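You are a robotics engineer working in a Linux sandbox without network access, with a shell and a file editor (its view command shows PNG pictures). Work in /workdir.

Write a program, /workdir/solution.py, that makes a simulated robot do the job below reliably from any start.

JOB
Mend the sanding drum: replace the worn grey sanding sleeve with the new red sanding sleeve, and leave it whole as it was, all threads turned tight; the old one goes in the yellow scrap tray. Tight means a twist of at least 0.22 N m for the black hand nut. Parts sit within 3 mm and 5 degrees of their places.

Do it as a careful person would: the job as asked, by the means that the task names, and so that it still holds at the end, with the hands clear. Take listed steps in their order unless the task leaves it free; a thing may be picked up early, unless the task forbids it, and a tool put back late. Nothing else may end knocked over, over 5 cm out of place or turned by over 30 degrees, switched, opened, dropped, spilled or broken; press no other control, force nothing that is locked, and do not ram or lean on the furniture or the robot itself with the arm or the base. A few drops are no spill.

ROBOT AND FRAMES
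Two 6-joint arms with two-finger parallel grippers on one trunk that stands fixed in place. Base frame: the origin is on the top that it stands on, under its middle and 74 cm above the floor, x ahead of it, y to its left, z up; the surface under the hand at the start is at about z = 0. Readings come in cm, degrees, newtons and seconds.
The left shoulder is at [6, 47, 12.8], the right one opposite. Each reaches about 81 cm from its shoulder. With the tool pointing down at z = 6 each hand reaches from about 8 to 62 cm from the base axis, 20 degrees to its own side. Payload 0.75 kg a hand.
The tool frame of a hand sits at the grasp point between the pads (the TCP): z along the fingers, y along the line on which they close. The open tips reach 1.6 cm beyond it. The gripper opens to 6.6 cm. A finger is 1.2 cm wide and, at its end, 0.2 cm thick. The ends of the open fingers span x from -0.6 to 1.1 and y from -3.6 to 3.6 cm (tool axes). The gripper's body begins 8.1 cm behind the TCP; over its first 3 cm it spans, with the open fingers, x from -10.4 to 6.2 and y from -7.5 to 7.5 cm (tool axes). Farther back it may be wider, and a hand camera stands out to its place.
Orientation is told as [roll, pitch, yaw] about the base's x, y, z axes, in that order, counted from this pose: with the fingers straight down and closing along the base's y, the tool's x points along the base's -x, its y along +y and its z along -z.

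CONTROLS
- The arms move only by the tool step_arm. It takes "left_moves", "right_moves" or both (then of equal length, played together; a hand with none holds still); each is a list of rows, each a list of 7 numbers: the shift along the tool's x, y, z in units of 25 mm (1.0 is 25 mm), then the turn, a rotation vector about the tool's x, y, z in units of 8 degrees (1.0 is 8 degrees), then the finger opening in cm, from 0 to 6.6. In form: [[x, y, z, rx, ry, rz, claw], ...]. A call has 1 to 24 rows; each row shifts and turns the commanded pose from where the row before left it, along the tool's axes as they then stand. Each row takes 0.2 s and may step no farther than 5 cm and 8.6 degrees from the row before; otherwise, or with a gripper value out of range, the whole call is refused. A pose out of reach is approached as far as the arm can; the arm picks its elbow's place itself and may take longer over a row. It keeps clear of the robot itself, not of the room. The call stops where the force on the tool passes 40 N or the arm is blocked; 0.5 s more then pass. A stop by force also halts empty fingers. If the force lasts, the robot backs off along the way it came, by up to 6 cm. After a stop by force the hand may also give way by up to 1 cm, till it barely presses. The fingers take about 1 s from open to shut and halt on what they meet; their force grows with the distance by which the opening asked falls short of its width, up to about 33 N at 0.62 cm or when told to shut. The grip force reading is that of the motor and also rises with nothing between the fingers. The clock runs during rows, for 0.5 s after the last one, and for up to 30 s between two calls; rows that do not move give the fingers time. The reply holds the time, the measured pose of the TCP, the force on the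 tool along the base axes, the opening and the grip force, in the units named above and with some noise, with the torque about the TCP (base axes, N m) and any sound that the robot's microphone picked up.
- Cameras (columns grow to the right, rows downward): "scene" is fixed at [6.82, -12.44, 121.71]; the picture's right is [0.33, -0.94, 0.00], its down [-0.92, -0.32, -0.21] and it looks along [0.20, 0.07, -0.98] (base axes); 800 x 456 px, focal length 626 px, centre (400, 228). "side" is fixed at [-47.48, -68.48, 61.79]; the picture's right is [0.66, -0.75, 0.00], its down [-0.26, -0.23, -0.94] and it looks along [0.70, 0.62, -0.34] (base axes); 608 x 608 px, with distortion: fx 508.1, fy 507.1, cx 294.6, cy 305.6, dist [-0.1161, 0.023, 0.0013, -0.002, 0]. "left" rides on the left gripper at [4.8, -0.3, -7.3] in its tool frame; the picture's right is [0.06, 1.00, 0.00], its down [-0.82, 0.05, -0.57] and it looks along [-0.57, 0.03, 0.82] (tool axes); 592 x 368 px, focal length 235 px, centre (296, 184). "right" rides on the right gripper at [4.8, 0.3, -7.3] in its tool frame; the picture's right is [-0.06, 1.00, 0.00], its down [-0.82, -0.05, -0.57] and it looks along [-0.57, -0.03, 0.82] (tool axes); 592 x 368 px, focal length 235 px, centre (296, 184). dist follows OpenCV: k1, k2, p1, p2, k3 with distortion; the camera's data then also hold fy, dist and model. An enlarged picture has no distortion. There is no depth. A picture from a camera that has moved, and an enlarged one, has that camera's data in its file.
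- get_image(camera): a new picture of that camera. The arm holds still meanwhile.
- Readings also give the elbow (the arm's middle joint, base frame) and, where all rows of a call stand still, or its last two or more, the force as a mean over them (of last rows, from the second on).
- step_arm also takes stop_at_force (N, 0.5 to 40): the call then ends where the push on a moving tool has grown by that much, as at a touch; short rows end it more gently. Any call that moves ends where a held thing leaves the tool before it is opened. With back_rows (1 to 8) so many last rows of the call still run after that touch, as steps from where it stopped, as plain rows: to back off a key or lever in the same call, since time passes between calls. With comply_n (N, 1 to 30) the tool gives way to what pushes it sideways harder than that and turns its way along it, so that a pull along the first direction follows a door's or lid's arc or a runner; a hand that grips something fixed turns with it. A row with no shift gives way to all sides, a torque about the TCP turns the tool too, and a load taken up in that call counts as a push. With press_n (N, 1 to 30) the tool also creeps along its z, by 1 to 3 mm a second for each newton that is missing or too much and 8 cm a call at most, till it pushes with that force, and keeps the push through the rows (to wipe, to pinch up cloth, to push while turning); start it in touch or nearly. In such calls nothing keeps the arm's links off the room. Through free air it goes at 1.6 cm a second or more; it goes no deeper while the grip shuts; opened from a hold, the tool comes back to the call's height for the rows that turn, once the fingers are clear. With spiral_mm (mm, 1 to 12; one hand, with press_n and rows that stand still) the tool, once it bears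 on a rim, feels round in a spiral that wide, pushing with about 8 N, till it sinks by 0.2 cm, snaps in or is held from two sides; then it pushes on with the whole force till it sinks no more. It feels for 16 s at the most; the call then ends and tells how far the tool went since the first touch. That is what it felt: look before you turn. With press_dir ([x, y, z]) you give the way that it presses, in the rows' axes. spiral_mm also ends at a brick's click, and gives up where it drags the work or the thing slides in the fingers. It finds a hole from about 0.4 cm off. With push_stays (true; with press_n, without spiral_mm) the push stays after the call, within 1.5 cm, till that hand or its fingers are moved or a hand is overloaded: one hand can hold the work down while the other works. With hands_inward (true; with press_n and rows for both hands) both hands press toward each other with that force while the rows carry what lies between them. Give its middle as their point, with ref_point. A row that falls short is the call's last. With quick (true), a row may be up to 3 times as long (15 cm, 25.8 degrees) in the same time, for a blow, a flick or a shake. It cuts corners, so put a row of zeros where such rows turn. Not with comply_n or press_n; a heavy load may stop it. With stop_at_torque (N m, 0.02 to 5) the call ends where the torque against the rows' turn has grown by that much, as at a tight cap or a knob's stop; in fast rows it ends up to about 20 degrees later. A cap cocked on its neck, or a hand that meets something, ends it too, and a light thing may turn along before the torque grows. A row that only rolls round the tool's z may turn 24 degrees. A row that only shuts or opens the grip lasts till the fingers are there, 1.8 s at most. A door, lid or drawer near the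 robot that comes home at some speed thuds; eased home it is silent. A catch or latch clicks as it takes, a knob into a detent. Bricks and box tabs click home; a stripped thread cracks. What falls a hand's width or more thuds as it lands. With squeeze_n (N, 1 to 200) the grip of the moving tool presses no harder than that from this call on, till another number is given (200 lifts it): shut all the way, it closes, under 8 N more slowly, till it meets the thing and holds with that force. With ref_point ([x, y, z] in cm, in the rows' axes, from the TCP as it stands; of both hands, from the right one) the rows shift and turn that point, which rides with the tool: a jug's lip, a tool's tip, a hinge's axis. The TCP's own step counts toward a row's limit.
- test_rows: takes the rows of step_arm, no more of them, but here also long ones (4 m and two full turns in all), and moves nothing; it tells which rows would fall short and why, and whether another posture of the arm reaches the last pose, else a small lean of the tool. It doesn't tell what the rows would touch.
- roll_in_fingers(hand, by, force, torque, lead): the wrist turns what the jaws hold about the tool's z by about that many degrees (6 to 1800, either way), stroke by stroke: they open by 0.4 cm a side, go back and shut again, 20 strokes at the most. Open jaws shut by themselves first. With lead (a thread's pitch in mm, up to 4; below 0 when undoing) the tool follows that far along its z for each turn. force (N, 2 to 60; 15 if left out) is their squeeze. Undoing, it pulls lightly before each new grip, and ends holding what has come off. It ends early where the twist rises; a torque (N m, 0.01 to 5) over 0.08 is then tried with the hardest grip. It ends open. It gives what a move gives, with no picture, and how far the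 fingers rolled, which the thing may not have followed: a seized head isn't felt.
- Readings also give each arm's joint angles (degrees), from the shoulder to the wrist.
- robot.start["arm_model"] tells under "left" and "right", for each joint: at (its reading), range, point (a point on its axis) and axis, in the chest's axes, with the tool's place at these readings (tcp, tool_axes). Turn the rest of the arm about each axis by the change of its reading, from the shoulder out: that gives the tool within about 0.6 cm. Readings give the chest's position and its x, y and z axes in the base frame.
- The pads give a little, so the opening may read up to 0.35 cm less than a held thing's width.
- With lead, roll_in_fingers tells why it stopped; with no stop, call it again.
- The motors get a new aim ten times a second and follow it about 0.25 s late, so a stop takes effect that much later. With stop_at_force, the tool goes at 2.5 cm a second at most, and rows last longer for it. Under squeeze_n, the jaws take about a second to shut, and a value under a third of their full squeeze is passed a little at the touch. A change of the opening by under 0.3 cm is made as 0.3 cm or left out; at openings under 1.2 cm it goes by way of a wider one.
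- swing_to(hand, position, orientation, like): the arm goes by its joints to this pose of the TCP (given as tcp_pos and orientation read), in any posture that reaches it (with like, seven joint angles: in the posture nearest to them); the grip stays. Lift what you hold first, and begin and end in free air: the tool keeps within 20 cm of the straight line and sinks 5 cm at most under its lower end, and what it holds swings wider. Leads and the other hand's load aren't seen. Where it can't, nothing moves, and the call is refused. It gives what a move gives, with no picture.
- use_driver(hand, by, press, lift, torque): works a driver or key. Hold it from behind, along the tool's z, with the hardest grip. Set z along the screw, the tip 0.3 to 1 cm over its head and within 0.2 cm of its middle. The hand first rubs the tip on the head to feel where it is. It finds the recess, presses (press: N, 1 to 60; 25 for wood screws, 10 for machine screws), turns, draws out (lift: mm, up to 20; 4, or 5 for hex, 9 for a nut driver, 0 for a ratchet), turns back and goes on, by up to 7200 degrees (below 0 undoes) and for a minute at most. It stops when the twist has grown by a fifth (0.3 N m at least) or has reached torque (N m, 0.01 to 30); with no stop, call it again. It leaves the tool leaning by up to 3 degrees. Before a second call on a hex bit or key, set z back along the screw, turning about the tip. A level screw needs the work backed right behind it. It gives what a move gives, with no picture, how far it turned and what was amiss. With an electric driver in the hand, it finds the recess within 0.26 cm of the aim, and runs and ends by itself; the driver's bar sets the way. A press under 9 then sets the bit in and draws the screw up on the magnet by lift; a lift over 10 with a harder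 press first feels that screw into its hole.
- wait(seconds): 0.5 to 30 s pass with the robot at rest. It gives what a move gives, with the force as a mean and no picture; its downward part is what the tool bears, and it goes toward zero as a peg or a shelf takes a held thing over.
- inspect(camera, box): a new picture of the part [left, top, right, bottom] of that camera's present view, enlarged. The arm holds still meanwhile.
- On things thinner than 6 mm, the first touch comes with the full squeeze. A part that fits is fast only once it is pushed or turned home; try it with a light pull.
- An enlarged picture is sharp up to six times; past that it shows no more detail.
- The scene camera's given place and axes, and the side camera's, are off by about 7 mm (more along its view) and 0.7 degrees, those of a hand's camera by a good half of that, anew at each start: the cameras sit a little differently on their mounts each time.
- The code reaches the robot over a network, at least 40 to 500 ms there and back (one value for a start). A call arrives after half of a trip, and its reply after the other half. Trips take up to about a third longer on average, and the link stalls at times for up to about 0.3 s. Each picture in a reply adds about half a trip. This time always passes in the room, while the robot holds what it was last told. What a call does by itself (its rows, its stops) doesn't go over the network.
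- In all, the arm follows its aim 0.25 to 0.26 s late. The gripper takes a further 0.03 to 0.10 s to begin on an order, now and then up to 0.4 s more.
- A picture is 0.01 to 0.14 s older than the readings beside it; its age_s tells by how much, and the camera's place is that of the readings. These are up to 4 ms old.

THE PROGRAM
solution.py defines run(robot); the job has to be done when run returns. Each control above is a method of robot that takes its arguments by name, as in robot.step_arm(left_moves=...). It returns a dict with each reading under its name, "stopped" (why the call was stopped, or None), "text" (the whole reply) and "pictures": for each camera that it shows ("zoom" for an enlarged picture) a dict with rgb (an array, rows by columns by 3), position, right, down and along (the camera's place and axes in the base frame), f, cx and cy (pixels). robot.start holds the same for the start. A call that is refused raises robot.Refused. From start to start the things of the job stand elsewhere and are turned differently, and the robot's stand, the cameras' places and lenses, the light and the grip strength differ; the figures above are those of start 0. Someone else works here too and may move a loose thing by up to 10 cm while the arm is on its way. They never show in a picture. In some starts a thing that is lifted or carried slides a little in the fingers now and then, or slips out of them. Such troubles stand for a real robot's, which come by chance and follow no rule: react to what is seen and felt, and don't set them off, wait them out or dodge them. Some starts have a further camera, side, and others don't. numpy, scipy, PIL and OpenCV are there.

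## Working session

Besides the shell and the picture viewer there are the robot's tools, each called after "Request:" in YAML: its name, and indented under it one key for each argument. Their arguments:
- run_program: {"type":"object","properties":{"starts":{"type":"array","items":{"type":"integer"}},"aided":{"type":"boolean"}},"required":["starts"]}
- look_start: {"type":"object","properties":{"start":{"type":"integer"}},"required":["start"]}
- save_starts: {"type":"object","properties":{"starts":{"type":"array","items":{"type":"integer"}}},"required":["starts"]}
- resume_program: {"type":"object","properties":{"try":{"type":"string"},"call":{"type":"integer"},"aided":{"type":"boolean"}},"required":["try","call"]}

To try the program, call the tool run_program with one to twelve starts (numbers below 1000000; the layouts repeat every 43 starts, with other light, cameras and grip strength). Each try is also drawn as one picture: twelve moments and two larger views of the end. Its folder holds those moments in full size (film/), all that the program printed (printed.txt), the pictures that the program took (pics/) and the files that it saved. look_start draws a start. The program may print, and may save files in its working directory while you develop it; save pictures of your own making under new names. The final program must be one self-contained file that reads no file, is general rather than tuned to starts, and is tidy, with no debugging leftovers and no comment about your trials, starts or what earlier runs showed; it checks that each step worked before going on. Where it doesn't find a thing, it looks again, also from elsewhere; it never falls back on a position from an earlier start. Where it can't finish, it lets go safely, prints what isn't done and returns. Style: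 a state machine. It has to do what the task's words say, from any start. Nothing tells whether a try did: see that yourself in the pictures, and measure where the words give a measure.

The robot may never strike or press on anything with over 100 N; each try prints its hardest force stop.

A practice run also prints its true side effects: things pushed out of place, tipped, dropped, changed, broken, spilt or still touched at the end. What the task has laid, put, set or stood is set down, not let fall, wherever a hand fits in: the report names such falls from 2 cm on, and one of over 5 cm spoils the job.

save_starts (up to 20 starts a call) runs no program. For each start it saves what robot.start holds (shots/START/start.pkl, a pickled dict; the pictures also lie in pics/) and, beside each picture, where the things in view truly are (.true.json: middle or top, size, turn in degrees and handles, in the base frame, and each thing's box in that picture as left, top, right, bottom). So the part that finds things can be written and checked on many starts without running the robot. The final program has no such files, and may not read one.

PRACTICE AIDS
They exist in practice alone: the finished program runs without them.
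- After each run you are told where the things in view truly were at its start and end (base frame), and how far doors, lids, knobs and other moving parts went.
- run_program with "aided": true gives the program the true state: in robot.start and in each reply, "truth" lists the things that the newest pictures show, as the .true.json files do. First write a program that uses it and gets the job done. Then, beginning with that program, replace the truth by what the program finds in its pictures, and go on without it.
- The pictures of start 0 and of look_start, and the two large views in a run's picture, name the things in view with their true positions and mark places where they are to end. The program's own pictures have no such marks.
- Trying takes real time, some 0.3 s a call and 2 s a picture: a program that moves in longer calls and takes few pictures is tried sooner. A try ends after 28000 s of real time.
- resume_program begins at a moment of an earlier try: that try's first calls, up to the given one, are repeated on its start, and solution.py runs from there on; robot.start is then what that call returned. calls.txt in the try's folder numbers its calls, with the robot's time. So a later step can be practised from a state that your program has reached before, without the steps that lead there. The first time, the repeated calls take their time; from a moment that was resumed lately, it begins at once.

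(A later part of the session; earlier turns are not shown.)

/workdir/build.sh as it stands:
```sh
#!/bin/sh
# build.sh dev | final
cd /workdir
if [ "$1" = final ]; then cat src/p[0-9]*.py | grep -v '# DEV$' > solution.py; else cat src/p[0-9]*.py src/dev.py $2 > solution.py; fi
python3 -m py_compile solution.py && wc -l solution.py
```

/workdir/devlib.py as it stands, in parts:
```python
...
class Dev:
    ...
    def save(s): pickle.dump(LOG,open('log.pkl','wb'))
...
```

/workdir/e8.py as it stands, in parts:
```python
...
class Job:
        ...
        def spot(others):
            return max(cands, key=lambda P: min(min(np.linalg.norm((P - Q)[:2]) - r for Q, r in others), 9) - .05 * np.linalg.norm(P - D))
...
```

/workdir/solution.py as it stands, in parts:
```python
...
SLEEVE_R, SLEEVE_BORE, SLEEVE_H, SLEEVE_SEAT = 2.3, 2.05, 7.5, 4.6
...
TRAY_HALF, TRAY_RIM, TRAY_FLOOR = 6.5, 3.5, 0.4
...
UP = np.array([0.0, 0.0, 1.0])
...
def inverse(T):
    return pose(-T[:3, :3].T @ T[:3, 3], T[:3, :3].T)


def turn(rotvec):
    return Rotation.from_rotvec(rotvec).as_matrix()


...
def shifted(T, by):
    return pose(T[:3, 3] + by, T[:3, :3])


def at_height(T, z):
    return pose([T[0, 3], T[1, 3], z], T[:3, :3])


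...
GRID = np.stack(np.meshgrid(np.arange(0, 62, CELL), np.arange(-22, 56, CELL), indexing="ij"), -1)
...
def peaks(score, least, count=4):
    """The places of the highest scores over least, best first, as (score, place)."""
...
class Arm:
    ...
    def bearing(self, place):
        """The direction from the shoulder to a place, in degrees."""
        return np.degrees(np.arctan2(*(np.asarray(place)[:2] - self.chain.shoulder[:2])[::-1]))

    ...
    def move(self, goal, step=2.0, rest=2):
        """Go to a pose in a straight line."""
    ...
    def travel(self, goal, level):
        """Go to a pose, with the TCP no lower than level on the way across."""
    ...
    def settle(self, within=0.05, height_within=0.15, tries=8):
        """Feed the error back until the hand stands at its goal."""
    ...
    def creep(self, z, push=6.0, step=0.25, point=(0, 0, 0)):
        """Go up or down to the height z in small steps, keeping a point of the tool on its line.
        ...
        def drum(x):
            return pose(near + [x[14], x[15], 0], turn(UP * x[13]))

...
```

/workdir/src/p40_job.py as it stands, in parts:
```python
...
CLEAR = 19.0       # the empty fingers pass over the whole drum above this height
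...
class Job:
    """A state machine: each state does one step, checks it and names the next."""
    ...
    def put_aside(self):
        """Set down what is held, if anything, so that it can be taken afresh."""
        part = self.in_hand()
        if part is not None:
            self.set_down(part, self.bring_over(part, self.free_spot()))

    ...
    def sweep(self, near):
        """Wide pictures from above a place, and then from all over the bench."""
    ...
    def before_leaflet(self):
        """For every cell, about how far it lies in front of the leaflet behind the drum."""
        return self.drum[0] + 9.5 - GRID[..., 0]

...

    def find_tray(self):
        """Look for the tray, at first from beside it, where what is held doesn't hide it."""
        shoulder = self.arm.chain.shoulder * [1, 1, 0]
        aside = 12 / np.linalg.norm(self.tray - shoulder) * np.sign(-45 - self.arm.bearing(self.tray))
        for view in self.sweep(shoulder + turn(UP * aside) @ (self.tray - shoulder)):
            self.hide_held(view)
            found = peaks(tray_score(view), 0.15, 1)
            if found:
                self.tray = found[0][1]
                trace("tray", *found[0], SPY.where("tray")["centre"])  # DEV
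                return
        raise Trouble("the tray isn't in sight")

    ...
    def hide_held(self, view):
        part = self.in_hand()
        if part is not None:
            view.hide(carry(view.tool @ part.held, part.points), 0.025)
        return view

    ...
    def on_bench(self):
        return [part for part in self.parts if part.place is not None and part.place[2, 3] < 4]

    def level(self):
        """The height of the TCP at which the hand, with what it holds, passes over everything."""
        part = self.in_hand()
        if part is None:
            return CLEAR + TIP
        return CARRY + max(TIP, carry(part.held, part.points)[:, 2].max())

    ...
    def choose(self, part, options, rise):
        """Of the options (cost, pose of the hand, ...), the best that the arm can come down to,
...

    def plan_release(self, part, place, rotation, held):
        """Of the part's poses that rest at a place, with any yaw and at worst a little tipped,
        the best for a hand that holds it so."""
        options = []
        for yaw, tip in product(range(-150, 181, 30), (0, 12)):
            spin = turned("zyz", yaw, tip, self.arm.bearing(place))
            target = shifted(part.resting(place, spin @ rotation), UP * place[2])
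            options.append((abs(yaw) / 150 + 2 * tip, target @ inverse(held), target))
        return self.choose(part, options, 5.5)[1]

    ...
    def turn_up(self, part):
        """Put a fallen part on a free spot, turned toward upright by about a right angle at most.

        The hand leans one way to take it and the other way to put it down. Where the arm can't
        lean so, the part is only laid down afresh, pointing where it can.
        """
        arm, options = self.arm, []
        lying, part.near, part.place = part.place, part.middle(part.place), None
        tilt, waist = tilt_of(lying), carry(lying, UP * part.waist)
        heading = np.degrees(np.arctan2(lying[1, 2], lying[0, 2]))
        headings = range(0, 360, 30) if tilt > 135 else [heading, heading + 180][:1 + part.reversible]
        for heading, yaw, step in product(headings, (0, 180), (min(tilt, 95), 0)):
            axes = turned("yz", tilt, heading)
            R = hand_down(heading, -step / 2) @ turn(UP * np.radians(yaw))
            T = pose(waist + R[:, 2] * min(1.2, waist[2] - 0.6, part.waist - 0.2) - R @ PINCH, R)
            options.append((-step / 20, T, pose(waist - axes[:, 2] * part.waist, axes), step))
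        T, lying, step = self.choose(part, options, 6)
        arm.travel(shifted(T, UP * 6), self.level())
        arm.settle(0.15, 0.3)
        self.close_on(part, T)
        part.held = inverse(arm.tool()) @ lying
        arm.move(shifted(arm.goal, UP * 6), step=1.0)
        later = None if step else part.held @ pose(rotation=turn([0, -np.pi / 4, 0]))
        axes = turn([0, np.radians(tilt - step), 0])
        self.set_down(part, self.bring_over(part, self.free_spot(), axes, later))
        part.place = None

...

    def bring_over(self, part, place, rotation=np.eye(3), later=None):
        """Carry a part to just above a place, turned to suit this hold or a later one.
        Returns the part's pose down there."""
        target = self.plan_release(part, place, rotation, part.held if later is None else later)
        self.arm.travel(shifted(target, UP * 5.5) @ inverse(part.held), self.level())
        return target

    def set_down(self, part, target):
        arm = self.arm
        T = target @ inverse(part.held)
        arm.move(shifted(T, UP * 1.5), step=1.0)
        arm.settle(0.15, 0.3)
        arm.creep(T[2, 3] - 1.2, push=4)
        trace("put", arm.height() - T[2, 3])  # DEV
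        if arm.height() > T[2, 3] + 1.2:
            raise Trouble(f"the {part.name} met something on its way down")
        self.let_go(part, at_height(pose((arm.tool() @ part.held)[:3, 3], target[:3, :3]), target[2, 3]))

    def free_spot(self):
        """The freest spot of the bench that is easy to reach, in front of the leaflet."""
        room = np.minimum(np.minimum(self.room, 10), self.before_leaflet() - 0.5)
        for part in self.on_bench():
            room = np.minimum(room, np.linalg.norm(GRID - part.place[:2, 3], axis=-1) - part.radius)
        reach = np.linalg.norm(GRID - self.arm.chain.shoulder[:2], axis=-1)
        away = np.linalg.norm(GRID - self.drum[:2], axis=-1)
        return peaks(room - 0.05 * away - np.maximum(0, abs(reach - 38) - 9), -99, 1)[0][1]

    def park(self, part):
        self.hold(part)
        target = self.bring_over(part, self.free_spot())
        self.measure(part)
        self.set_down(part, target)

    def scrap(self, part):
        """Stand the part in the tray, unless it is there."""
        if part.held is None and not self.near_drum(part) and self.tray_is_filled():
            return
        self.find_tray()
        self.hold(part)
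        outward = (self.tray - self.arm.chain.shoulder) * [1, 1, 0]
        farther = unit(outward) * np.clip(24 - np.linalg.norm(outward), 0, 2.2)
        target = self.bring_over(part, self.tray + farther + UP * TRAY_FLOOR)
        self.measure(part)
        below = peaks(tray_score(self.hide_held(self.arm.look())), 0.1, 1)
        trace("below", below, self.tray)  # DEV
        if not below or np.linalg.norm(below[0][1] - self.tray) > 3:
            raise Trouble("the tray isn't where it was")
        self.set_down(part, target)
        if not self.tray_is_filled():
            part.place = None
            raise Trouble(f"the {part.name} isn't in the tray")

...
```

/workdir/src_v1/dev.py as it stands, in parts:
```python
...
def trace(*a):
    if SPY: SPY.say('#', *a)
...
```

Request:
run_program:
  starts: [312,313,314,315,316,317,318,319,320,321,322,323]

```text
start 312: the program ran to its end; ended at 992 s after 574 calls; force stops 0; side effects: none; picture: runs/056_start312/film.png
truly, at the start (base frame, cm): new red sanding sleeve middle [18.7, 8.0, 3.8], turned -113.0 degrees; aluminium drum flange middle [30.8, 14.7, 12.7], turned -90.0 degrees; black hand nut middle [30.8, 14.7, 15.0], turned -90.0 degrees; worn grey sanding sleeve middle [30.8, 14.7, 8.4], turned -90.0 degrees; yellow scrap tray top [22.9, 30.9, 0.4], turned -109.0 degrees; leaflet middle [54.2, -44.8, 13.3], turned -90.0 degrees; yellow scrap tray middle [22.9, 30.9, 1.8], turned -109.0 degrees; cork backing block middle [21.8, -21.8, 1.5], turned -90.0 degrees; leaflet middle [48.9, 18.9, 13.3], turned -94.0 degrees; turned cherry bowl middle [34.8, -16.3, 2.8], turned -90.0 degrees
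truly, at the end (base frame, cm): new red sanding sleeve middle [30.9, 14.7, 8.3], turned -100.0 degrees; aluminium drum flange middle [30.8, 14.7, 12.7], turned 118.0 degrees; black hand nut middle [30.8, 14.7, 14.9], turned 8.0 degrees; worn grey sanding sleeve middle [22.9, 30.9, 4.2], turned -82.0 degrees; yellow scrap tray top [22.9, 30.8, 0.4], turned -109.0 degrees; yellow scrap tray middle [22.9, 30.8, 1.8], turned -109.0 degrees; leaflet middle [54.2, -44.8, 13.3], turned -90.0 degrees; leaflet middle [48.9, 18.9, 13.3], turned -94.0 degrees; cork backing block middle [21.8, -21.8, 1.5], turned -90.0 degrees; turned cherry bowl middle [34.8, -16.3, 2.8], turned -90.0 degrees
The nut stands fast against 0.50 N m.
The drum has its new sleeve, the nut is tight and the old sleeve is in the tray.

start 313: the program ran to its end; ended at 967 s after 584 calls; force stops 0; side effects: none; picture: runs/056_start313/film.png
truly, at the start (base frame, cm): new red sanding sleeve middle [35.0, 4.5, 3.8], turned -74.0 degrees; aluminium drum flange middle [30.8, 14.7, 12.7], turned -90.0 degrees; black hand nut middle [30.8, 14.7, 15.0], turned -90.0 degrees; worn grey sanding sleeve middle [30.8, 14.7, 8.4], turned -90.0 degrees; yellow scrap tray top [15.0, 27.8, 0.4], turned -88.0 degrees; leaflet middle [54.2, -44.8, 13.3], turned -90.0 degrees; yellow scrap tray middle [15.0, 27.8, 1.8], turned -88.0 degrees; leaflet middle [54.6, 31.4, 13.3], turned -91.0 degrees; cork backing block middle [21.8, -21.8, 1.5], turned -90.0 degrees; turned cherry bowl middle [34.8, -16.3, 2.8], turned -90.0 degrees
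truly, at the end (base frame, cm): new red sanding sleeve middle [30.8, 14.8, 8.3], turned -72.0 degrees; aluminium drum flange middle [30.7, 14.7, 12.7], turned -91.0 degrees; black hand nut middle [30.8, 14.7, 14.9], turned 5.0 degrees; worn grey sanding sleeve middle [15.9, 25.5, 4.2], turned -103.0 degrees; yellow scrap tray top [15.0, 27.8, 0.4], turned -88.0 degrees; yellow scrap tray middle [15.0, 27.8, 1.8], turned -88.0 degrees; leaflet middle [54.2, -44.8, 13.3], turned -90.0 degrees; cork backing block middle [21.8, -21.8, 1.5], turned -90.0 degrees; turned cherry bowl middle [34.8, -16.3, 2.8], turned -90.0 degrees; leaflet middle [54.6, 31.4, 13.3], turned -91.0 degrees
fit_flange: the arm stopped: stopped in row 4 (left hand): the held thing left the tool; the commanded pose is now the measured one
The nut stands fast against 0.44 N m.
The drum has its new sleeve, the nut is tight and the old sleeve is in the tray.

start 314: the program ran to its end; ended at 441 s after 236 calls; force stops 6, the hardest at 64 N; side effects: sd sleeve is still touched; sd flange is still touched; picture: runs/056_start314/film.png
truly, at the start (base frame, cm): new red sanding sleeve middle [21.0, 6.3, 3.8], turned 161.0 degrees; aluminium drum flange middle [30.8, 14.7, 12.7], turned -90.0 degrees; black hand nut middle [30.8, 14.7, 15.0], turned -90.0 degrees; worn grey sanding sleeve middle [30.8, 14.7, 8.4], turned -90.0 degrees; yellow scrap tray top [19.1, 28.6, 0.4], turned -63.0 degrees; leaflet middle [49.7, 26.8, 13.3], turned -85.0 degrees; yellow scrap tray middle [19.1, 28.6, 1.8], turned -63.0 degrees; leaflet middle [54.2, -44.8, 13.3], turned -90.0 degrees; cork backing block middle [21.8, -21.8, 1.5], turned -90.0 degrees; turned cherry bowl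 middle [34.8, -16.3, 2.8], turned -90.0 degrees
truly, at the end (base frame, cm): rubber drum core middle [30.8, 14.7, 8.4], turned -90.0 degrees; new red sanding sleeve middle [12.7, 0.6, 3.7], turned 55.0 degrees; aluminium drum flange middle [14.1, 0.0, 9.3], turned -57.0 degrees; black hand nut middle [10.9, 12.0, 1.7], turned 160.0 degrees; worn grey sanding sleeve middle [30.9, 14.8, 8.4], turned -90.0 degrees; cork backing block middle [21.8, -21.8, 1.5], turned -90.0 degrees; turned cherry bowl middle [34.8, -16.3, 2.8], turned -90.0 degrees; yellow scrap tray middle [19.1, 28.6, 1.8], turned -63.0 degrees; leaflet middle [54.2, -44.8, 13.3], turned -90.0 degrees; leaflet middle [49.7, 26.8, 13.3], turned -85.0 degrees
park_flange: the arm stopped: stopped in row 6 (left hand): the held thing left the tool; the commanded pose is now the measured one
park_flange: the arm stopped: stopped in row 2 (left hand): the force on the tool passed its limit at 47 N (the readings are from after the stop); the commanded pose is now the measured one
park_flange: the arm stopped: stopped in row 2 (left hand): the force on the tool passed its limit at 44 N (the readings are from after the stop); the commanded pose is now the measured one
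park_flange: the arm stopped: stopped in row 6 (left hand): the force on the tool passed its limit at 50 N (the readings are from after the stop); the commanded pose is now the measured one
park_flange: the flange doesn't lie in the fingers as it should
park_flange: the flange doesn't lie in the fingers as it should
park_flange: the flange doesn't lie in the fingers as it should
park_flange: the flange doesn't lie in the fingers as it should
letting go: the arm stopped: stopped in row 2 (left hand): the force on the tool passed its limit at 64 N (the readings are from after the stop); the commanded pose is now the measured one
letting go: the arm stopped: stopped in row 6 (left hand): the force on the tool passed its limit at 48 N (the readings are from after the stop); the commanded pose is now the measured one
letting go: the arm stopped: stopped in row 2 (left hand): the force on the tool passed its limit at 52 N (the readings are from after the stop); the commanded pose is now the measured one
Not done: park flange, scrap old sleeve, fit new sleeve, fit flange, fit nut, screw nut down, tighten nut, inspect work

start 315: the program ran to its end; ended at 951 s after 587 calls; force stops 0; side effects: none; picture: runs/056_start315/film.png
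truly, at the start (base frame, cm): new red sanding sleeve middle [36.5, 3.1, 3.8], turned 96.0 degrees; aluminium drum flange middle [35.8, 14.7, 12.7], turned -90.0 degrees; black hand nut middle [35.8, 14.7, 15.0], turned -90.0 degrees; worn grey sanding sleeve middle [35.8, 14.7, 8.4], turned -90.0 degrees; yellow scrap tray top [24.9, 31.5, 0.4], turned -103.0 degrees; yellow scrap tray middle [24.9, 31.5, 1.8], turned -103.0 degrees; leaflet middle [59.2, -44.8, 13.3], turned -90.0 degrees; leaflet middle [54.4, 16.0, 13.3], turned -83.0 degrees; cork backing block middle [26.8, -21.8, 1.5], turned -90.0 degrees; turned cherry bowl middle [39.8, -16.3, 2.8], turned -90.0 degrees
truly, at the end (base frame, cm): new red sanding sleeve middle [35.7, 14.8, 8.3], turned 99.0 degrees; aluminium drum flange middle [35.8, 14.8, 12.7], turned -94.0 degrees; black hand nut middle [35.8, 14.7, 14.9], turned 22.0 degrees; worn grey sanding sleeve middle [24.9, 31.6, 4.2], turned -83.0 degrees; yellow scrap tray top [25.0, 31.4, 0.4], turned -103.0 degrees; yellow scrap tray middle [25.0, 31.4, 1.8], turned -103.0 degrees; leaflet middle [59.2, -44.8, 13.3], turned -90.0 degrees; leaflet middle [54.4, 16.0, 13.3], turned -83.0 degrees; cork backing block middle [26.8, -21.8, 1.5], turned -90.0 degrees; turned cherry bowl middle [39.8, -16.3, 2.8], turned -90.0 degrees
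The nut stands fast against 0.53 N m.
The drum has its new sleeve, the nut is tight and the old sleeve is in the tray.

start 316: the program ran to its end; ended at 1027 s after 586 calls; force stops 0; side effects: none; picture: runs/056_start316/film.png
truly, at the start (base frame, cm): new red sanding sleeve middle [21.7, 0.9, 3.8], turned 160.0 degrees; aluminium drum flange middle [40.8, 14.7, 12.7], turned -90.0 degrees; black hand nut middle [40.8, 14.7, 15.0], turned -90.0 degrees; worn grey sanding sleeve middle [40.8, 14.7, 8.4], turned -90.0 degrees; yellow scrap tray top [38.1, 29.8, 0.4], turned -72.0 degrees; yellow scrap tray middle [38.1, 29.8, 1.8], turned -72.0 degrees; leaflet middle [59.6, 16.3, 13.3], turned -90.0 degrees; cork backing block middle [31.8, -21.8, 1.5], turned -90.0 degrees; leaflet middle [64.2, -44.8, 13.3], turned -90.0 degrees
truly, at the end (base frame, cm): new red sanding sleeve middle [40.7, 14.8, 8.3], turned 179.0 degrees; aluminium drum flange middle [40.8, 14.7, 12.7], turned -95.0 degrees; black hand nut middle [40.8, 14.7, 14.9], turned -4.0 degrees; worn grey sanding sleeve middle [38.1, 29.8, 4.2], turned -73.0 degrees; yellow scrap tray middle [38.1, 29.8, 1.8], turned -72.0 degrees; leaflet middle [59.6, 16.3, 13.3], turned -90.0 degrees; cork backing block middle [31.8, -21.8, 1.5], turned -90.0 degrees; leaflet middle [64.2, -44.8, 13.3], turned -90.0 degrees
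The nut stands fast against 0.50 N m.
The drum has its new sleeve, the nut is tight and the old sleeve is in the tray.

start 317: the program ran to its end; ended at 1027 s after 607 calls; force stops 0; side effects: none; picture: runs/056_start317/film.png
truly, at the start (base frame, cm): new red sanding sleeve middle [16.5, 7.5, 3.8], turned -155.0 degrees; aluminium drum flange middle [30.8, 14.7, 12.7], turned -90.0 degrees; black hand nut middle [30.8, 14.7, 15.0], turned -90.0 degrees; worn grey sanding sleeve middle [30.8, 14.7, 8.4], turned -90.0 degrees; yellow scrap tray top [17.7, 27.7, 0.4], turned -104.0 degrees; leaflet middle [47.4, 27.3, 13.3], turned -87.0 degrees; leaflet middle [54.2, -44.8, 13.3], turned -90.0 degrees; yellow scrap tray middle [17.7, 27.7, 1.8], turned -104.0 degrees; cork backing block middle [21.8, -21.8, 1.5], turned -90.0 degrees; turned cherry bowl middle [34.8, -16.3, 2.8], turned -90.0 degrees
truly, at the end (base frame, cm): new red sanding sleeve middle [30.8, 14.8, 8.3], turned -133.0 degrees; aluminium drum flange middle [30.7, 14.7, 12.7], turned -38.0 degrees; black hand nut middle [30.8, 14.7, 14.9], turned 20.0 degrees; worn grey sanding sleeve middle [18.4, 26.6, 4.2], turned -97.0 degrees; yellow scrap tray top [17.7, 27.7, 0.4], turned -104.0 degrees; yellow scrap tray middle [17.7, 27.7, 1.8], turned -104.0 degrees; leaflet middle [54.2, -44.8, 13.3], turned -90.0 degrees; leaflet middle [47.4, 27.3, 13.3], turned -87.0 degrees; cork backing block middle [21.8, -21.8, 1.5], turned -90.0 degrees; turned cherry bowl middle [34.8, -16.3, 2.8], turned -90.0 degrees
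The nut stands fast against 0.42 N m.
The drum has its new sleeve, the nut is tight and the old sleeve is in the tray.

start 318: the program ran to its end; ended at 872 s after 560 calls; force stops 0; side effects: none; picture: runs/056_start318/film.png
truly, at the start (base frame, cm): new red sanding sleeve middle [13.9, 10.4, 3.8], turned 15.0 degrees; aluminium drum flange middle [30.8, 19.7, 12.7], turned -90.0 degrees; black hand nut middle [30.8, 19.7, 15.0], turned -90.0 degrees; worn grey sanding sleeve middle [30.8, 19.7, 8.4], turned -90.0 degrees; yellow scrap tray top [22.7, 34.9, 0.4], turned -69.0 degrees; yellow scrap tray middle [22.7, 34.9, 1.8], turned -69.0 degrees; leaflet middle [54.2, -39.8, 13.3], turned -90.0 degrees; leaflet middle [50.5, 22.7, 13.3], turned -94.0 degrees
truly, at the end (base frame, cm): new red sanding sleeve middle [30.8, 19.7, 8.3], turned 43.0 degrees; aluminium drum flange middle [30.7, 19.7, 12.7], turned -92.0 degrees; black hand nut middle [30.8, 19.7, 14.9], turned 24.0 degrees; worn grey sanding sleeve middle [24.1, 33.8, 4.2], turned -80.0 degrees; yellow scrap tray top [22.7, 34.9, 0.4], turned -69.0 degrees; yellow scrap tray middle [22.7, 34.9, 1.8], turned -69.0 degrees; leaflet middle [50.5, 22.7, 13.3], turned -94.0 degrees; leaflet middle [54.2, -39.8, 13.3], turned -90.0 degrees
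The nut stands fast against 0.42 N m.
The drum has its new sleeve, the nut is tight and the old sleeve is in the tray.

start 319: the program ran to its end; ended at 989 s after 558 calls; force stops 0; side effects: none; picture: runs/056_start319/film.png
truly, at the start (base frame, cm): new red sanding sleeve middle [23.3, 2.0, 3.8], turned 50.0 degrees; aluminium drum flange middle [30.8, 14.7, 12.7], turned -90.0 degrees; black hand nut middle [30.8, 14.7, 15.0], turned -90.0 degrees; worn grey sanding sleeve middle [30.8, 14.7, 8.4], turned -90.0 degrees; yellow scrap tray top [32.8, 29.0, 0.4], turned -101.0 degrees; yellow scrap tray middle [32.8, 29.0, 1.8], turned -101.0 degrees; leaflet middle [52.8, 21.2, 13.3], turned -88.0 degrees; leaflet middle [54.2, -44.8, 13.3], turned -90.0 degrees; cork backing block middle [21.8, -21.8, 1.5], turned -90.0 degrees; turned cherry bowl middle [34.8, -16.3, 2.8], turned -90.0 degrees
truly, at the end (base frame, cm): new red sanding sleeve middle [30.7, 14.7, 8.3], turned 59.0 degrees; aluminium drum flange middle [30.7, 14.8, 12.7], turned -102.0 degrees; black hand nut middle [30.8, 14.7, 14.9], turned 19.0 degrees; worn grey sanding sleeve middle [32.6, 29.1, 4.2], turned -72.0 degrees; yellow scrap tray top [32.8, 29.0, 0.4], turned -101.0 degrees; yellow scrap tray middle [32.8, 29.0, 1.8], turned -101.0 degrees; leaflet middle [54.2, -44.8, 13.3], turned -90.0 degrees; leaflet middle [52.8, 21.2, 13.3], turned -88.0 degrees; cork backing block middle [21.8, -21.8, 1.5], turned -90.0 degrees; turned cherry bowl middle [34.8, -16.3, 2.8], turned -90.0 degrees
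The nut stands fast against 0.70 N m.
The drum has its new sleeve, the nut is tight and the old sleeve is in the tray.

start 320: the program ran to its end; ended at 1021 s after 610 calls; force stops 0; side effects: none; picture: runs/056_start320/film.png
truly, at the start (base frame, cm): new red sanding sleeve middle [24.5, 2.0, 3.8], turned 16.0 degrees; aluminium drum flange middle [35.8, 14.7, 12.7], turned -90.0 degrees; black hand nut middle [35.8, 14.7, 15.0], turned -90.0 degrees; worn grey sanding sleeve middle [35.8, 14.7, 8.4], turned -90.0 degrees; yellow scrap tray top [28.8, 34.5, 0.4], turned -111.0 degrees; yellow scrap tray middle [28.8, 34.5, 1.8], turned -111.0 degrees; leaflet middle [59.2, -44.8, 13.3], turned -90.0 degrees; cork backing block middle [26.8, -21.8, 1.5], turned -90.0 degrees; leaflet middle [51.7, 15.2, 13.3], turned -88.0 degrees; turned cherry bowl middle [39.8, -16.3, 2.8], turned -90.0 degrees
truly, at the end (base frame, cm): new red sanding sleeve middle [35.8, 14.8, 8.3], turned 27.0 degrees; aluminium drum flange middle [35.8, 14.8, 12.7], turned -97.0 degrees; black hand nut middle [35.8, 14.7, 14.9], turned 10.0 degrees; worn grey sanding sleeve middle [29.0, 34.5, 4.2], turned -70.0 degrees; yellow scrap tray top [28.8, 34.5, 0.4], turned -111.0 degrees; yellow scrap tray middle [28.8, 34.5, 1.8], turned -111.0 degrees; leaflet middle [59.2, -44.8, 13.3], turned -90.0 degrees; leaflet middle [51.7, 15.2, 13.3], turned -88.0 degrees; cork backing block middle [26.8, -21.8, 1.5], turned -90.0 degrees; turned cherry bowl middle [39.8, -16.3, 2.8], turned -90.0 degrees
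The nut stands fast against 0.47 N m.
The drum has its new sleeve, the nut is tight and the old sleeve is in the tray.

start 321: the program ran to its end; ended at 946 s after 584 calls; force stops 0; side effects: none; picture: runs/056_start321/film.png
truly, at the start (base frame, cm): new red sanding sleeve middle [17.0, -3.4, 3.8], turned -61.0 degrees; aluminium drum flange middle [30.8, 14.7, 12.7], turned -90.0 degrees; black hand nut middle [30.8, 14.7, 15.0], turned -90.0 degrees; worn grey sanding sleeve middle [30.8, 14.7, 8.4], turned -90.0 degrees; yellow scrap tray top [26.3, 34.5, 0.4], turned -66.0 degrees; leaflet middle [54.2, -44.8, 13.3], turned -90.0 degrees; leaflet middle [49.8, 28.6, 13.3], turned -85.0 degrees; yellow scrap tray middle [26.3, 34.5, 1.8], turned -66.0 degrees; cork backing block middle [21.8, -21.8, 1.5], turned -90.0 degrees; turned cherry bowl middle [34.8, -16.3, 2.8], turned -90.0 degrees
truly, at the end (base frame, cm): new red sanding sleeve middle [30.8, 14.7, 8.3], turned -41.0 degrees; aluminium drum flange middle [30.7, 14.7, 12.7], turned 83.0 degrees; black hand nut middle [30.8, 14.7, 14.9], turned 5.0 degrees; worn grey sanding sleeve middle [26.7, 34.3, 4.2], turned -70.0 degrees; yellow scrap tray top [26.3, 34.5, 0.4], turned -66.0 degrees; yellow scrap tray middle [26.3, 34.5, 1.8], turned -66.0 degrees; leaflet middle [49.8, 28.6, 13.3], turned -85.0 degrees; leaflet middle [54.2, -44.8, 13.3], turned -90.0 degrees; cork backing block middle [21.8, -21.8, 1.5], turned -90.0 degrees; turned cherry bowl middle [34.8, -16.3, 2.8], turned -90.0 degrees
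The nut stands fast against 0.58 N m.
The drum has its new sleeve, the nut is tight and the old sleeve is in the tray.

start 322: the program ran to its end; ended at 923 s after 597 calls; force stops 0; side effects: none; picture: runs/056_start322/film.png
truly, at the start (base frame, cm): new red sanding sleeve middle [25.9, 5.9, 3.8], turned 69.0 degrees; aluminium drum flange middle [30.8, 19.7, 12.7], turned -90.0 degrees; black hand nut middle [30.8, 19.7, 15.0], turned -90.0 degrees; worn grey sanding sleeve middle [30.8, 19.7, 8.4], turned -90.0 degrees; yellow scrap tray top [23.7, 35.7, 0.4], turned -87.0 degrees; leaflet middle [50.9, 36.1, 13.3], turned -89.0 degrees; yellow scrap tray middle [23.7, 35.7, 1.8], turned -87.0 degrees; leaflet middle [54.2, -39.8, 13.3], turned -90.0 degrees; cork backing block middle [21.8, -16.8, 1.5], turned -90.0 degrees
truly, at the end (base frame, cm): new red sanding sleeve middle [30.8, 19.8, 8.3], turned 83.0 degrees; aluminium drum flange middle [30.8, 19.7, 12.7], turned -84.0 degrees; black hand nut middle [30.8, 19.7, 14.9], turned 6.0 degrees; worn grey sanding sleeve middle [25.7, 34.5, 4.2], turned -75.0 degrees; yellow scrap tray top [23.8, 35.7, 0.4], turned -88.0 degrees; yellow scrap tray middle [23.8, 35.7, 1.8], turned -88.0 degrees; leaflet middle [50.9, 36.1, 13.3], turned -89.0 degrees; leaflet middle [54.2, -39.8, 13.3], turned -90.0 degrees; cork backing block middle [21.8, -16.8, 1.5], turned -90.0 degrees
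fit_flange: the arm stopped: stopped in row 7 (left hand): the held thing left the tool; the commanded pose is now the measured one
The nut stands fast against 0.51 N m.
The drum has its new sleeve, the nut is tight and the old sleeve is in the tray.

start 323: the program ran to its end; ended at 969 s after 582 calls; force stops 0; side effects: none; picture: runs/056_start323/film.png
truly, at the start (base frame, cm): new red sanding sleeve middle [28.3, 5.2, 3.8], turned -79.0 degrees; aluminium drum flange middle [30.8, 14.7, 12.7], turned -90.0 degrees; black hand nut middle [30.8, 14.7, 15.0], turned -90.0 degrees; worn grey sanding sleeve middle [30.8, 14.7, 8.4], turned -90.0 degrees; yellow scrap tray top [18.0, 26.5, 0.4], turned -73.0 degrees; leaflet middle [54.2, -44.8, 13.3], turned -90.0 degrees; yellow scrap tray middle [18.0, 26.5, 1.8], turned -73.0 degrees; leaflet middle [53.3, 19.9, 13.3], turned -92.0 degrees; cork backing block middle [21.8, -21.8, 1.5], turned -90.0 degrees; turned cherry bowl middle [34.8, -16.3, 2.8], turned -90.0 degrees
truly, at the end (base frame, cm): new red sanding sleeve middle [30.9, 14.7, 8.3], turned -72.0 degrees; aluminium drum flange middle [30.8, 14.6, 12.7], turned -97.0 degrees; black hand nut middle [30.8, 14.7, 14.9], turned 17.0 degrees; worn grey sanding sleeve middle [18.7, 26.3, 4.2], turned -97.0 degrees; yellow scrap tray top [18.1, 26.5, 0.4], turned -73.0 degrees; yellow scrap tray middle [18.1, 26.5, 1.8], turned -73.0 degrees; leaflet middle [54.2, -44.8, 13.3], turned -90.0 degrees; leaflet middle [53.3, 19.9, 13.3], turned -92.0 degrees; cork backing block middle [21.8, -21.8, 1.5], turned -90.0 degrees; turned cherry bowl middle [34.8, -16.3, 2.8], turned -90.0 degrees
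The nut stands fast against 0.77 N m.
The drum has its new sleeve, the nut is tight and the old sleeve is in the tray.
```

```bash
cd /workdir
ls runs/056_start314/pics | grep png | tr '\n' ' '; echo; sed -n '150,236p' runs/056_start314/calls.txt | awk '{printf "%s:%s ", $1, substr($4,1,4)}'
```

```text
000_left.png 000_right.png 000_scene.png 000_side.png 004_zoom.png 006_zoom.png 009_zoom.png 011_zoom.png 012_left.png 014_zoom.png 017_zoom.png 020_zoom.png 023_zoom.png 026_zoom.png 030_zoom.png 033_zoom.png 035_zoom.png 038_zoom.png 101_zoom.png 105_zoom.png 121_zoom.png 145_zoom.png 153_left.png 154_zoom.png 155_zoom.png 157_zoom.png 158_zoom.png 161_left.png 162_zoom.png 163_zoom.png 164_zoom.png 165_zoom.png 168_left.png 169_zoom.png 170_zoom.png 171_zoom.png 172_zoom.png 175_left.png 176_zoom.png 178_zoom.png 182_zoom.png 200_zoom.png 206_zoom.png 215_zoom.png 231_zoom.png 239_zoom.png 246_zoom.png 254_zoom.png 
150:step 151:step 152:step 153:step 154:step 155:step 156:step 157:step 158:step 159:step 160:step 161:step 162:step 163:step 164:step 165:insp 166:step 167:step 168:step 169:step 170:insp 171:step 172:step 173:step 174:step 175:step 176:step 177:step 178:insp 179:step 180:step 181:step 182:step 183:step 184:step 185:step 186:step 187:step 188:step 189:step 190:step 191:step 192:step 193:insp 194:step 195:step 196:step 197:step 198:step 199:step 200:insp 201:step 202:step 203:step 204:step 205:step 206:step 207:insp 208:step 209:step 210:step 211:step 212:step 213:step 214:insp 215:step 216:step 217:step 218:step 219:step 220:step 221:step 222:step 223:step 224:step 225:step 226:step 227:step 228:step 229:step 230:step 231:step 232:step 233:step 234:step 235:step 236:step 
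```

View /workdir/runs/056_start314/film.png

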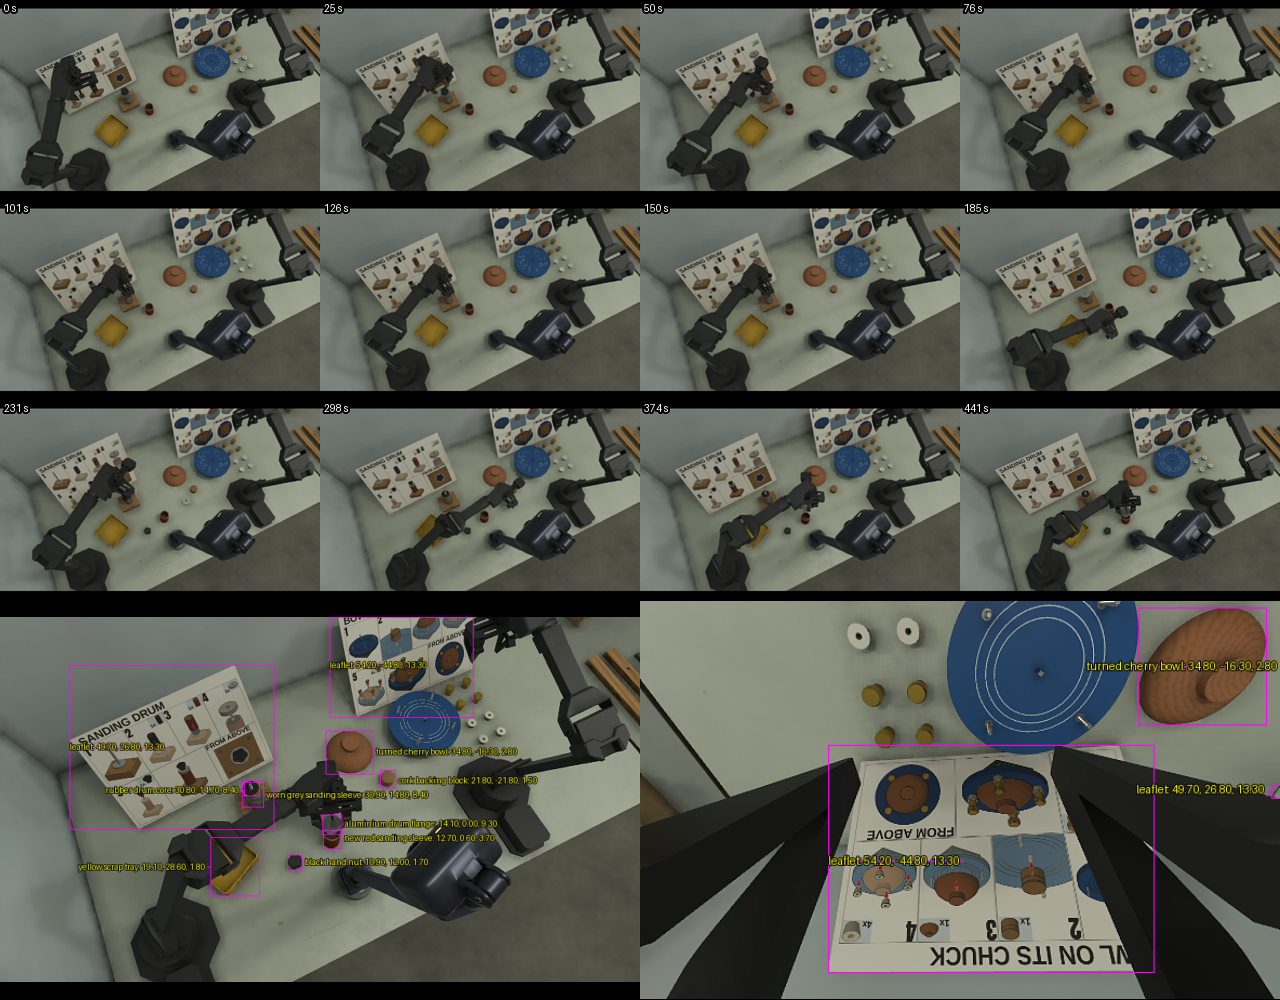

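```bash
cd /workdir && python3 - <<'E'
from PIL import Image, ImageDraw
n=['153_left','161_left','168_left','175_left','182_zoom','200_zoom','206_zoom','215_zoom','231_zoom']
W,H=400,249
im=Image.new('RGB',(W*3,H*3))
for k,a in enumerate(n):
    p=Image.open(f'runs/056_start314/pics/{a}.png').convert('RGB').resize((W,H)); ImageDraw.Draw(p).text((4,4),a,fill=(255,255,0)); im.paste(p,(k%3*W,k//3*H))
im.save('viz/s314.png')
E
grep -n "def room_on_bench" -A26 src/p25_search.py; sed -n 1,40p src/p25_search.py
```

```text
98:def room_on_bench(view):
99-    """For every cell, how far it is from anything that isn't bare bench."""
100-    colours, shown = from_above(view, 0.0)
101-    bare = ((likeness(colours, "bench") > 0.3) * shown).astype(np.uint8)
102-    bare = np.pad(cv2.medianBlur(bare, 7)[1:-1, 1:-1], 1)
103-    return cv2.distanceTransform(bare, cv2.DIST_L2, 5) * CELL
104-
105-
106-def peaks(score, least, count=4):
107-    """The places of the highest scores over least, best first, as (score, place)."""
108-    score, found = score.copy(), []
109-    while len(found) < count and score.max() > least:
110-        best = np.unravel_index(np.argmax(score), score.shape)
111-        found.append((score[best], np.r_[GRID[best], 0]))
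112-        score[np.linalg.norm(GRID - GRID[best], axis=-1) < 4] = -np.inf
113-    return found
114-
115-
# ---------------------------------------------------------------- finding things on the bench

CELL = 0.2
GRID = np.stack(np.meshgrid(np.arange(0, 62, CELL), np.arange(-22, 56, CELL), indexing="ij"), -1)

# Colours as log(red / green), log(green / blue) and log(brightness), with their spreads.
COLOURS = {"wood": ((0.30, 0.33, -0.5), (0.11, 0.15, 0.5)),
           "yellow": ((0.25, 1.00, -0.6), (0.16, 0.58, 1.4)),
           "red": ((1.00, 0.30, -1.2), (0.45, 0.45, 1.0)),
           "card": ((0.40, 0.45, -1.1), (0.30, 0.35, 0.9)),
           "grey": ((0.09, 0.10, -0.7), (0.13, 0.17, 0.7)),
           "metal": ((0.00, 0.00, 0.0), (0.13, 0.16, 1.1)),
           "black": ((0.00, -0.03, -1.9), (0.30, 0.35, 1.05)),
           "bench": ((0.00, 0.00, -0.1), (0.10, 0.12, 0.45))}


def likeness(colours, name):
    """From 0 to 1, how much scaled colours look like the named one."""
    logs = np.log(np.maximum(colours, 0) + 0.02)
    traits = np.stack([logs[..., 0] - logs[..., 1], np.minimum(logs[..., 1] - logs[..., 2], 1.2),
                       np.log(np.maximum(colours.mean(-1), 0) + 0.02)], -1)
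    middle, spread = COLOURS[name]
    return (1 / (1 + np.sum(((traits - middle) / spread) ** 2, -1) ** 3)).astype(np.float32)


def from_above(view, z):
    """The picture's colours on the grid laid at the height z, and which cells it shows."""
    inside = carry(inverse(view.camera), np.dstack([GRID, np.full(GRID.shape[:2], z)]))
    pixels = np.clip(view.pixels(inside), -10, 5000)
    blur = 0.35 * CELL * view.f / max(view.camera[2, 3] - z, 5)
    return view.sample(pixels, blur), (view.usable(pixels) & (inside[..., 2] > 1)).astype(np.float32)


def ring_mean(layer, shown, inner, outer, corners=None):
    """Round every cell, the layer's mean in a ring; a square one if its yaw is given as corners.
    What is not shown counts for little, as zero."""
    n = int(1.5 * outer / CELL)
    x, y = np.mgrid[-n:n + 1, -n:n + 1] * CELL
    if corners is None:
        size = np.hypot(x, y)
```

View /workdir/viz/s314.png

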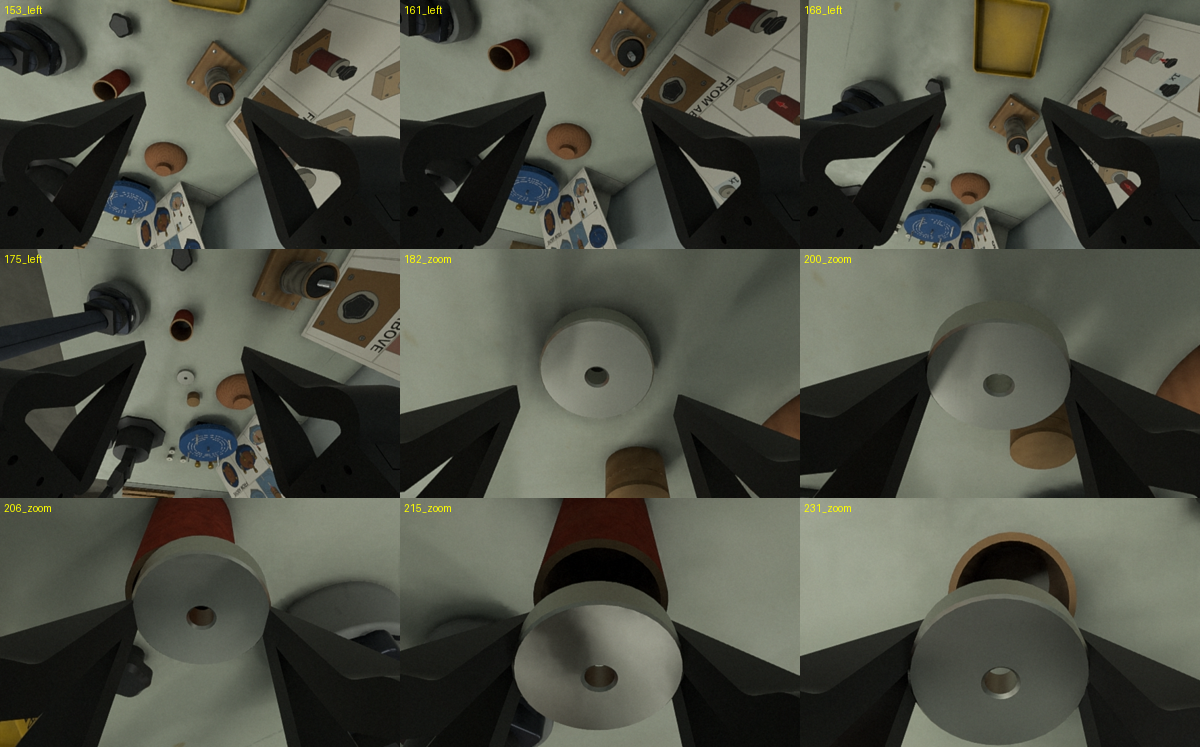

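```bash
cd /workdir
python3 - <<'E'
p='src/p40_job.py'; s=open(p).read()
def sub(a,b):
    global s
    assert s.count(a)==1,(s.count(a),a); s=s.replace(a,b)
sub('''    def find_tray(self):
        """Look for the tray, at first from beside it, where what is held doesn't hide it."""
        shoulder = self.arm.chain.shoulder * [1, 1, 0]
        aside = 12 / np.linalg.norm(self.tray - shoulder) * np.sign(-45 - self.arm.bearing(self.tray))
        for view in self.sweep(shoulder + turn(UP * aside) @ (self.tray - shoulder)):
''','''    def beside(self, place, by):
        """A place this far to the side of another: from over it, what is held doesn't hide the other."""
        shoulder = self.arm.chain.shoulder * [1, 1, 0]
        angle = by / np.linalg.norm(place - shoulder) * np.sign(-45 - self.arm.bearing(place))
        return shoulder + turn(UP * angle) @ (place - shoulder)

    def find_tray(self):
        for view in self.sweep(self.beside(self.tray, 12)):
''')
sub('''    def plan_release(self, part, place, rotation, held):''','''    def plan_release(self, part, place, rotation, held, rise):''')
sub('''        return self.choose(part, options, 5.5)[1]''','''        return self.choose(part, options, rise)[1]''')
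sub('''    def bring_over(self, part, place, rotation=np.eye(3), later=None):
        """Carry a part to just above a place, turned to suit this hold or a later one.
        Returns the part's pose down there."""
        target = self.plan_release(part, place, rotation, part.held if later is None else later)
        self.arm.travel(shifted(target, UP * 5.5) @ inverse(part.held), self.level())
''','''    def bring_over(self, part, place, rise, rotation=np.eye(3), later=None):
        """Carry a part to rise cm above a place, turned to suit this hold or a later one.
        Returns the part's pose down there."""
        target = self.plan_release(part, place, rotation, part.held if later is None else later, rise)
        self.arm.travel(shifted(target, UP * rise) @ inverse(part.held), self.level())
''')
sub('''        arm.move(shifted(T, UP * 1.5), step=1.0)
        arm.settle(0.15, 0.3)
        arm.creep(T[2, 3] - 1.2, push=4)
''','''        arm.move(at_height(T, arm.goal[2, 3]))
        if arm.creep(T[2, 3] + 1.5, push=8, step=0.6):
            arm.settle(0.15, 0.3)
            arm.creep(T[2, 3] - 1.2, push=4)
''')
sub('''        """The freest spot of the bench that is easy to reach, in front of the leaflet."""
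        room = np.minimum(np.minimum(self.room, 10), self.before_leaflet() - 0.5)
        for part in self.on_bench():
            room = np.minimum(room, np.linalg.norm(GRID - part.place[:2, 3], axis=-1) - part.radius)
        reach = np.linalg.norm(GRID - self.arm.chain.shoulder[:2], axis=-1)
        away = np.linalg.norm(GRID - self.drum[:2], axis=-1)
        return peaks(room - 0.05 * away - np.maximum(0, abs(reach - 38) - 9), -99, 1)[0][1]
''','''        """A spot of the bench that is easy to reach, that was free at first and that a look shows
        to be free still, away from where the hand has been stopped."""
        room = np.minimum(np.minimum(self.room, 10), self.before_leaflet() - 0.5)
        for part in self.on_bench():
            room = np.minimum(room, np.linalg.norm(GRID - part.place[:2, 3], axis=-1) - part.radius)
        for stop in self.stops:
            if stop[2, 3] < CLEAR - 3:
                room = np.minimum(room, np.linalg.norm(GRID - stop[:2, 3], axis=-1) - SLEEVE_R)
        reach = np.linalg.norm(GRID - self.arm.chain.shoulder[:2], axis=-1)
        cost = 0.05 * np.linalg.norm(GRID - self.drum[:2], axis=-1) + np.maximum(0, abs(reach - 38) - 9)
        likely = peaks(room - cost, -99, 1)[0][1]
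        view = self.hide_held(next(self.sweep(self.beside(likely, 16))))
        trace("spot", peaks(room - cost, -99, 1), peaks(np.minimum(room, room_on_bench(view)) - cost, -99, 1))  # DEV
        return peaks(np.minimum(room, room_on_bench(view)) - cost, -99, 1)[0][1]
''')
sub('''self.set_down(part, self.bring_over(part, self.free_spot()))''','''self.set_down(part, self.bring_over(part, self.free_spot(), SLEEVE_H + 1))''')
sub('''self.bring_over(part, self.free_spot(), axes, later))''','''self.bring_over(part, self.free_spot(), 5.5, axes, later))''')
sub('''        target = self.bring_over(part, self.free_spot())
''','''        target = self.bring_over(part, self.free_spot(), SLEEVE_H + 1)
''')
sub('''self.tray + farther + UP * TRAY_FLOOR)''','''self.tray + farther + UP * TRAY_FLOOR, TRAY_RIM + 2)''')
open(p,'w').write(s)
E
cat > src/dev_spot.py <<'E'


# test: the first picture's map says that the best spot is where the new sleeve stands; for the flange the look is blind too
_find, _park, _room = Job.find_drum, Job.park, room_on_bench
def find_drum(self):
    nxt = _find(self)
    self.room = np.minimum(self.room, 7) + 9 * (np.linalg.norm(GRID - self.new.near[:2] - [1.0, 0.5], axis=-1) < 1)
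    return nxt
def park(self, part):
    global room_on_bench
    room_on_bench = (lambda view: 10 + 0 * _room(view)) if part is self.flange and not self.failures else _room
    _park(self, part)
def scrap_old_sleeve(self):
    return None
Job.find_drum, Job.park, Job.scrap_old_sleeve = find_drum, park, scrap_old_sleeve
E
./build.sh dev src/dev_spot.py && grep -n "bring_over(\|plan_release(\|beside(" solution.py | cut -c1-140; grep -n "class View" -A22 src/p20_vision.py | cut -c1-130
```

```text
1667 solution.py
1034:            self.set_down(part, self.bring_over(part, self.free_spot(), SLEEVE_H + 1))
1270:    def beside(self, place, by):
1277:        for view in self.sweep(self.beside(self.tray, 12)):
1379:    def plan_release(self, part, place, rotation, held, rise):
1460:        self.set_down(part, self.bring_over(part, self.free_spot(), 5.5, axes, later))
1472:    def bring_over(self, part, place, rise, rotation=np.eye(3), later=None):
1475:        target = self.plan_release(part, place, rotation, part.held if later is None else later, rise)
1503:        view = self.hide_held(next(self.sweep(self.beside(likely, 16))))
1509:        target = self.bring_over(part, self.free_spot(), SLEEVE_H + 1)
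1521:        target = self.bring_over(part, self.tray + farther + UP * TRAY_FLOOR, TRAY_RIM + 2)
3:class View:
4-    """A picture, with its colours scaled so that the bench top is (1, 1, 1)."""
5-
6-    def __init__(self, picture):
7-        self.rgb = np.ascontiguousarray(picture["rgb"])
8-        self.f = picture["f"]
9-        self.centre = np.array([picture["cx"], picture["cy"]]) - 0.5
10-        axes = np.c_[picture["right"], picture["down"], picture["along"]]
11-        self.camera = pose(picture["position"], Rotation.from_matrix(axes).as_matrix())
12-        image = self.rgb.astype(np.float32)
13-        some = cv2.blur(image, (5, 5))[::4, ::4].reshape(-1, 3) + 1
14-        light = some.mean(1)
15-        spread = some.max(1) / some.min(1)
16-        plain = (spread < max(1.4, np.percentile(spread, 20))) & (light >= np.percentile(light, 40))
17-        self.image = image / np.median(some[plain] if plain.any() else some, 0).astype(np.float32)
18-        self.hidden = np.zeros(image.shape[:2], np.uint8)
19-
20-    def pixels(self, points):
21-        """Where points given in the camera's frame show."""
22-        return points[..., :2] / np.maximum(points[..., 2:], 0.5) * self.f + self.centre
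23-
24-    def project(self, points):
25-        return self.pixels(carry(inverse(self.camera), points))
```

```bash
cd /workdir && ls runs | tail -3 && tail -14 solution.py && grep -n "def free_spot" -A18 solution.py | cut -c1-130 && python3 -m py_compile solution.py && echo compiled
```

```text
056_start321
056_start322
056_start323

# test: the first picture's map says that the best spot is where the new sleeve stands; for the flange the look is blind too
_find, _park, _room = Job.find_drum, Job.park, room_on_bench
def find_drum(self):
    nxt = _find(self)
    self.room = np.minimum(self.room, 7) + 9 * (np.linalg.norm(GRID - self.new.near[:2] - [1.0, 0.5], axis=-1) < 1)
    return nxt
def park(self, part):
    global room_on_bench
    room_on_bench = (lambda view: 10 + 0 * _room(view)) if part is self.flange and not self.failures else _room
    _park(self, part)
def scrap_old_sleeve(self):
    return None
Job.find_drum, Job.park, Job.scrap_old_sleeve = find_drum, park, scrap_old_sleeve
1491:    def free_spot(self):
1492-        """A spot of the bench that is easy to reach, that was free at first and that a look shows
1493-        to be free still, away from where the hand has been stopped."""
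1494-        room = np.minimum(np.minimum(self.room, 10), self.before_leaflet() - 0.5)
1495-        for part in self.on_bench():
1496-            room = np.minimum(room, np.linalg.norm(GRID - part.place[:2, 3], axis=-1) - part.radius)
1497-        for stop in self.stops:
1498-            if stop[2, 3] < CLEAR - 3:
1499-                room = np.minimum(room, np.linalg.norm(GRID - stop[:2, 3], axis=-1) - SLEEVE_R)
1500-        reach = np.linalg.norm(GRID - self.arm.chain.shoulder[:2], axis=-1)
1501-        cost = 0.05 * np.linalg.norm(GRID - self.drum[:2], axis=-1) + np.maximum(0, abs(reach - 38) - 9)
1502-        likely = peaks(room - cost, -99, 1)[0][1]
1503-        view = self.hide_held(next(self.sweep(self.beside(likely, 16))))
1504-        trace("spot", peaks(room - cost, -99, 1), peaks(np.minimum(room, room_on_bench(view)) - cost, -99, 1))  # DEV
1505-        return peaks(np.minimum(room, room_on_bench(view)) - cost, -99, 1)[0][1]
1506-
1507-    def park(self, part):
1508-        self.hold(part)
1509-        target = self.bring_over(part, self.free_spot(), SLEEVE_H + 1)
compiled
```

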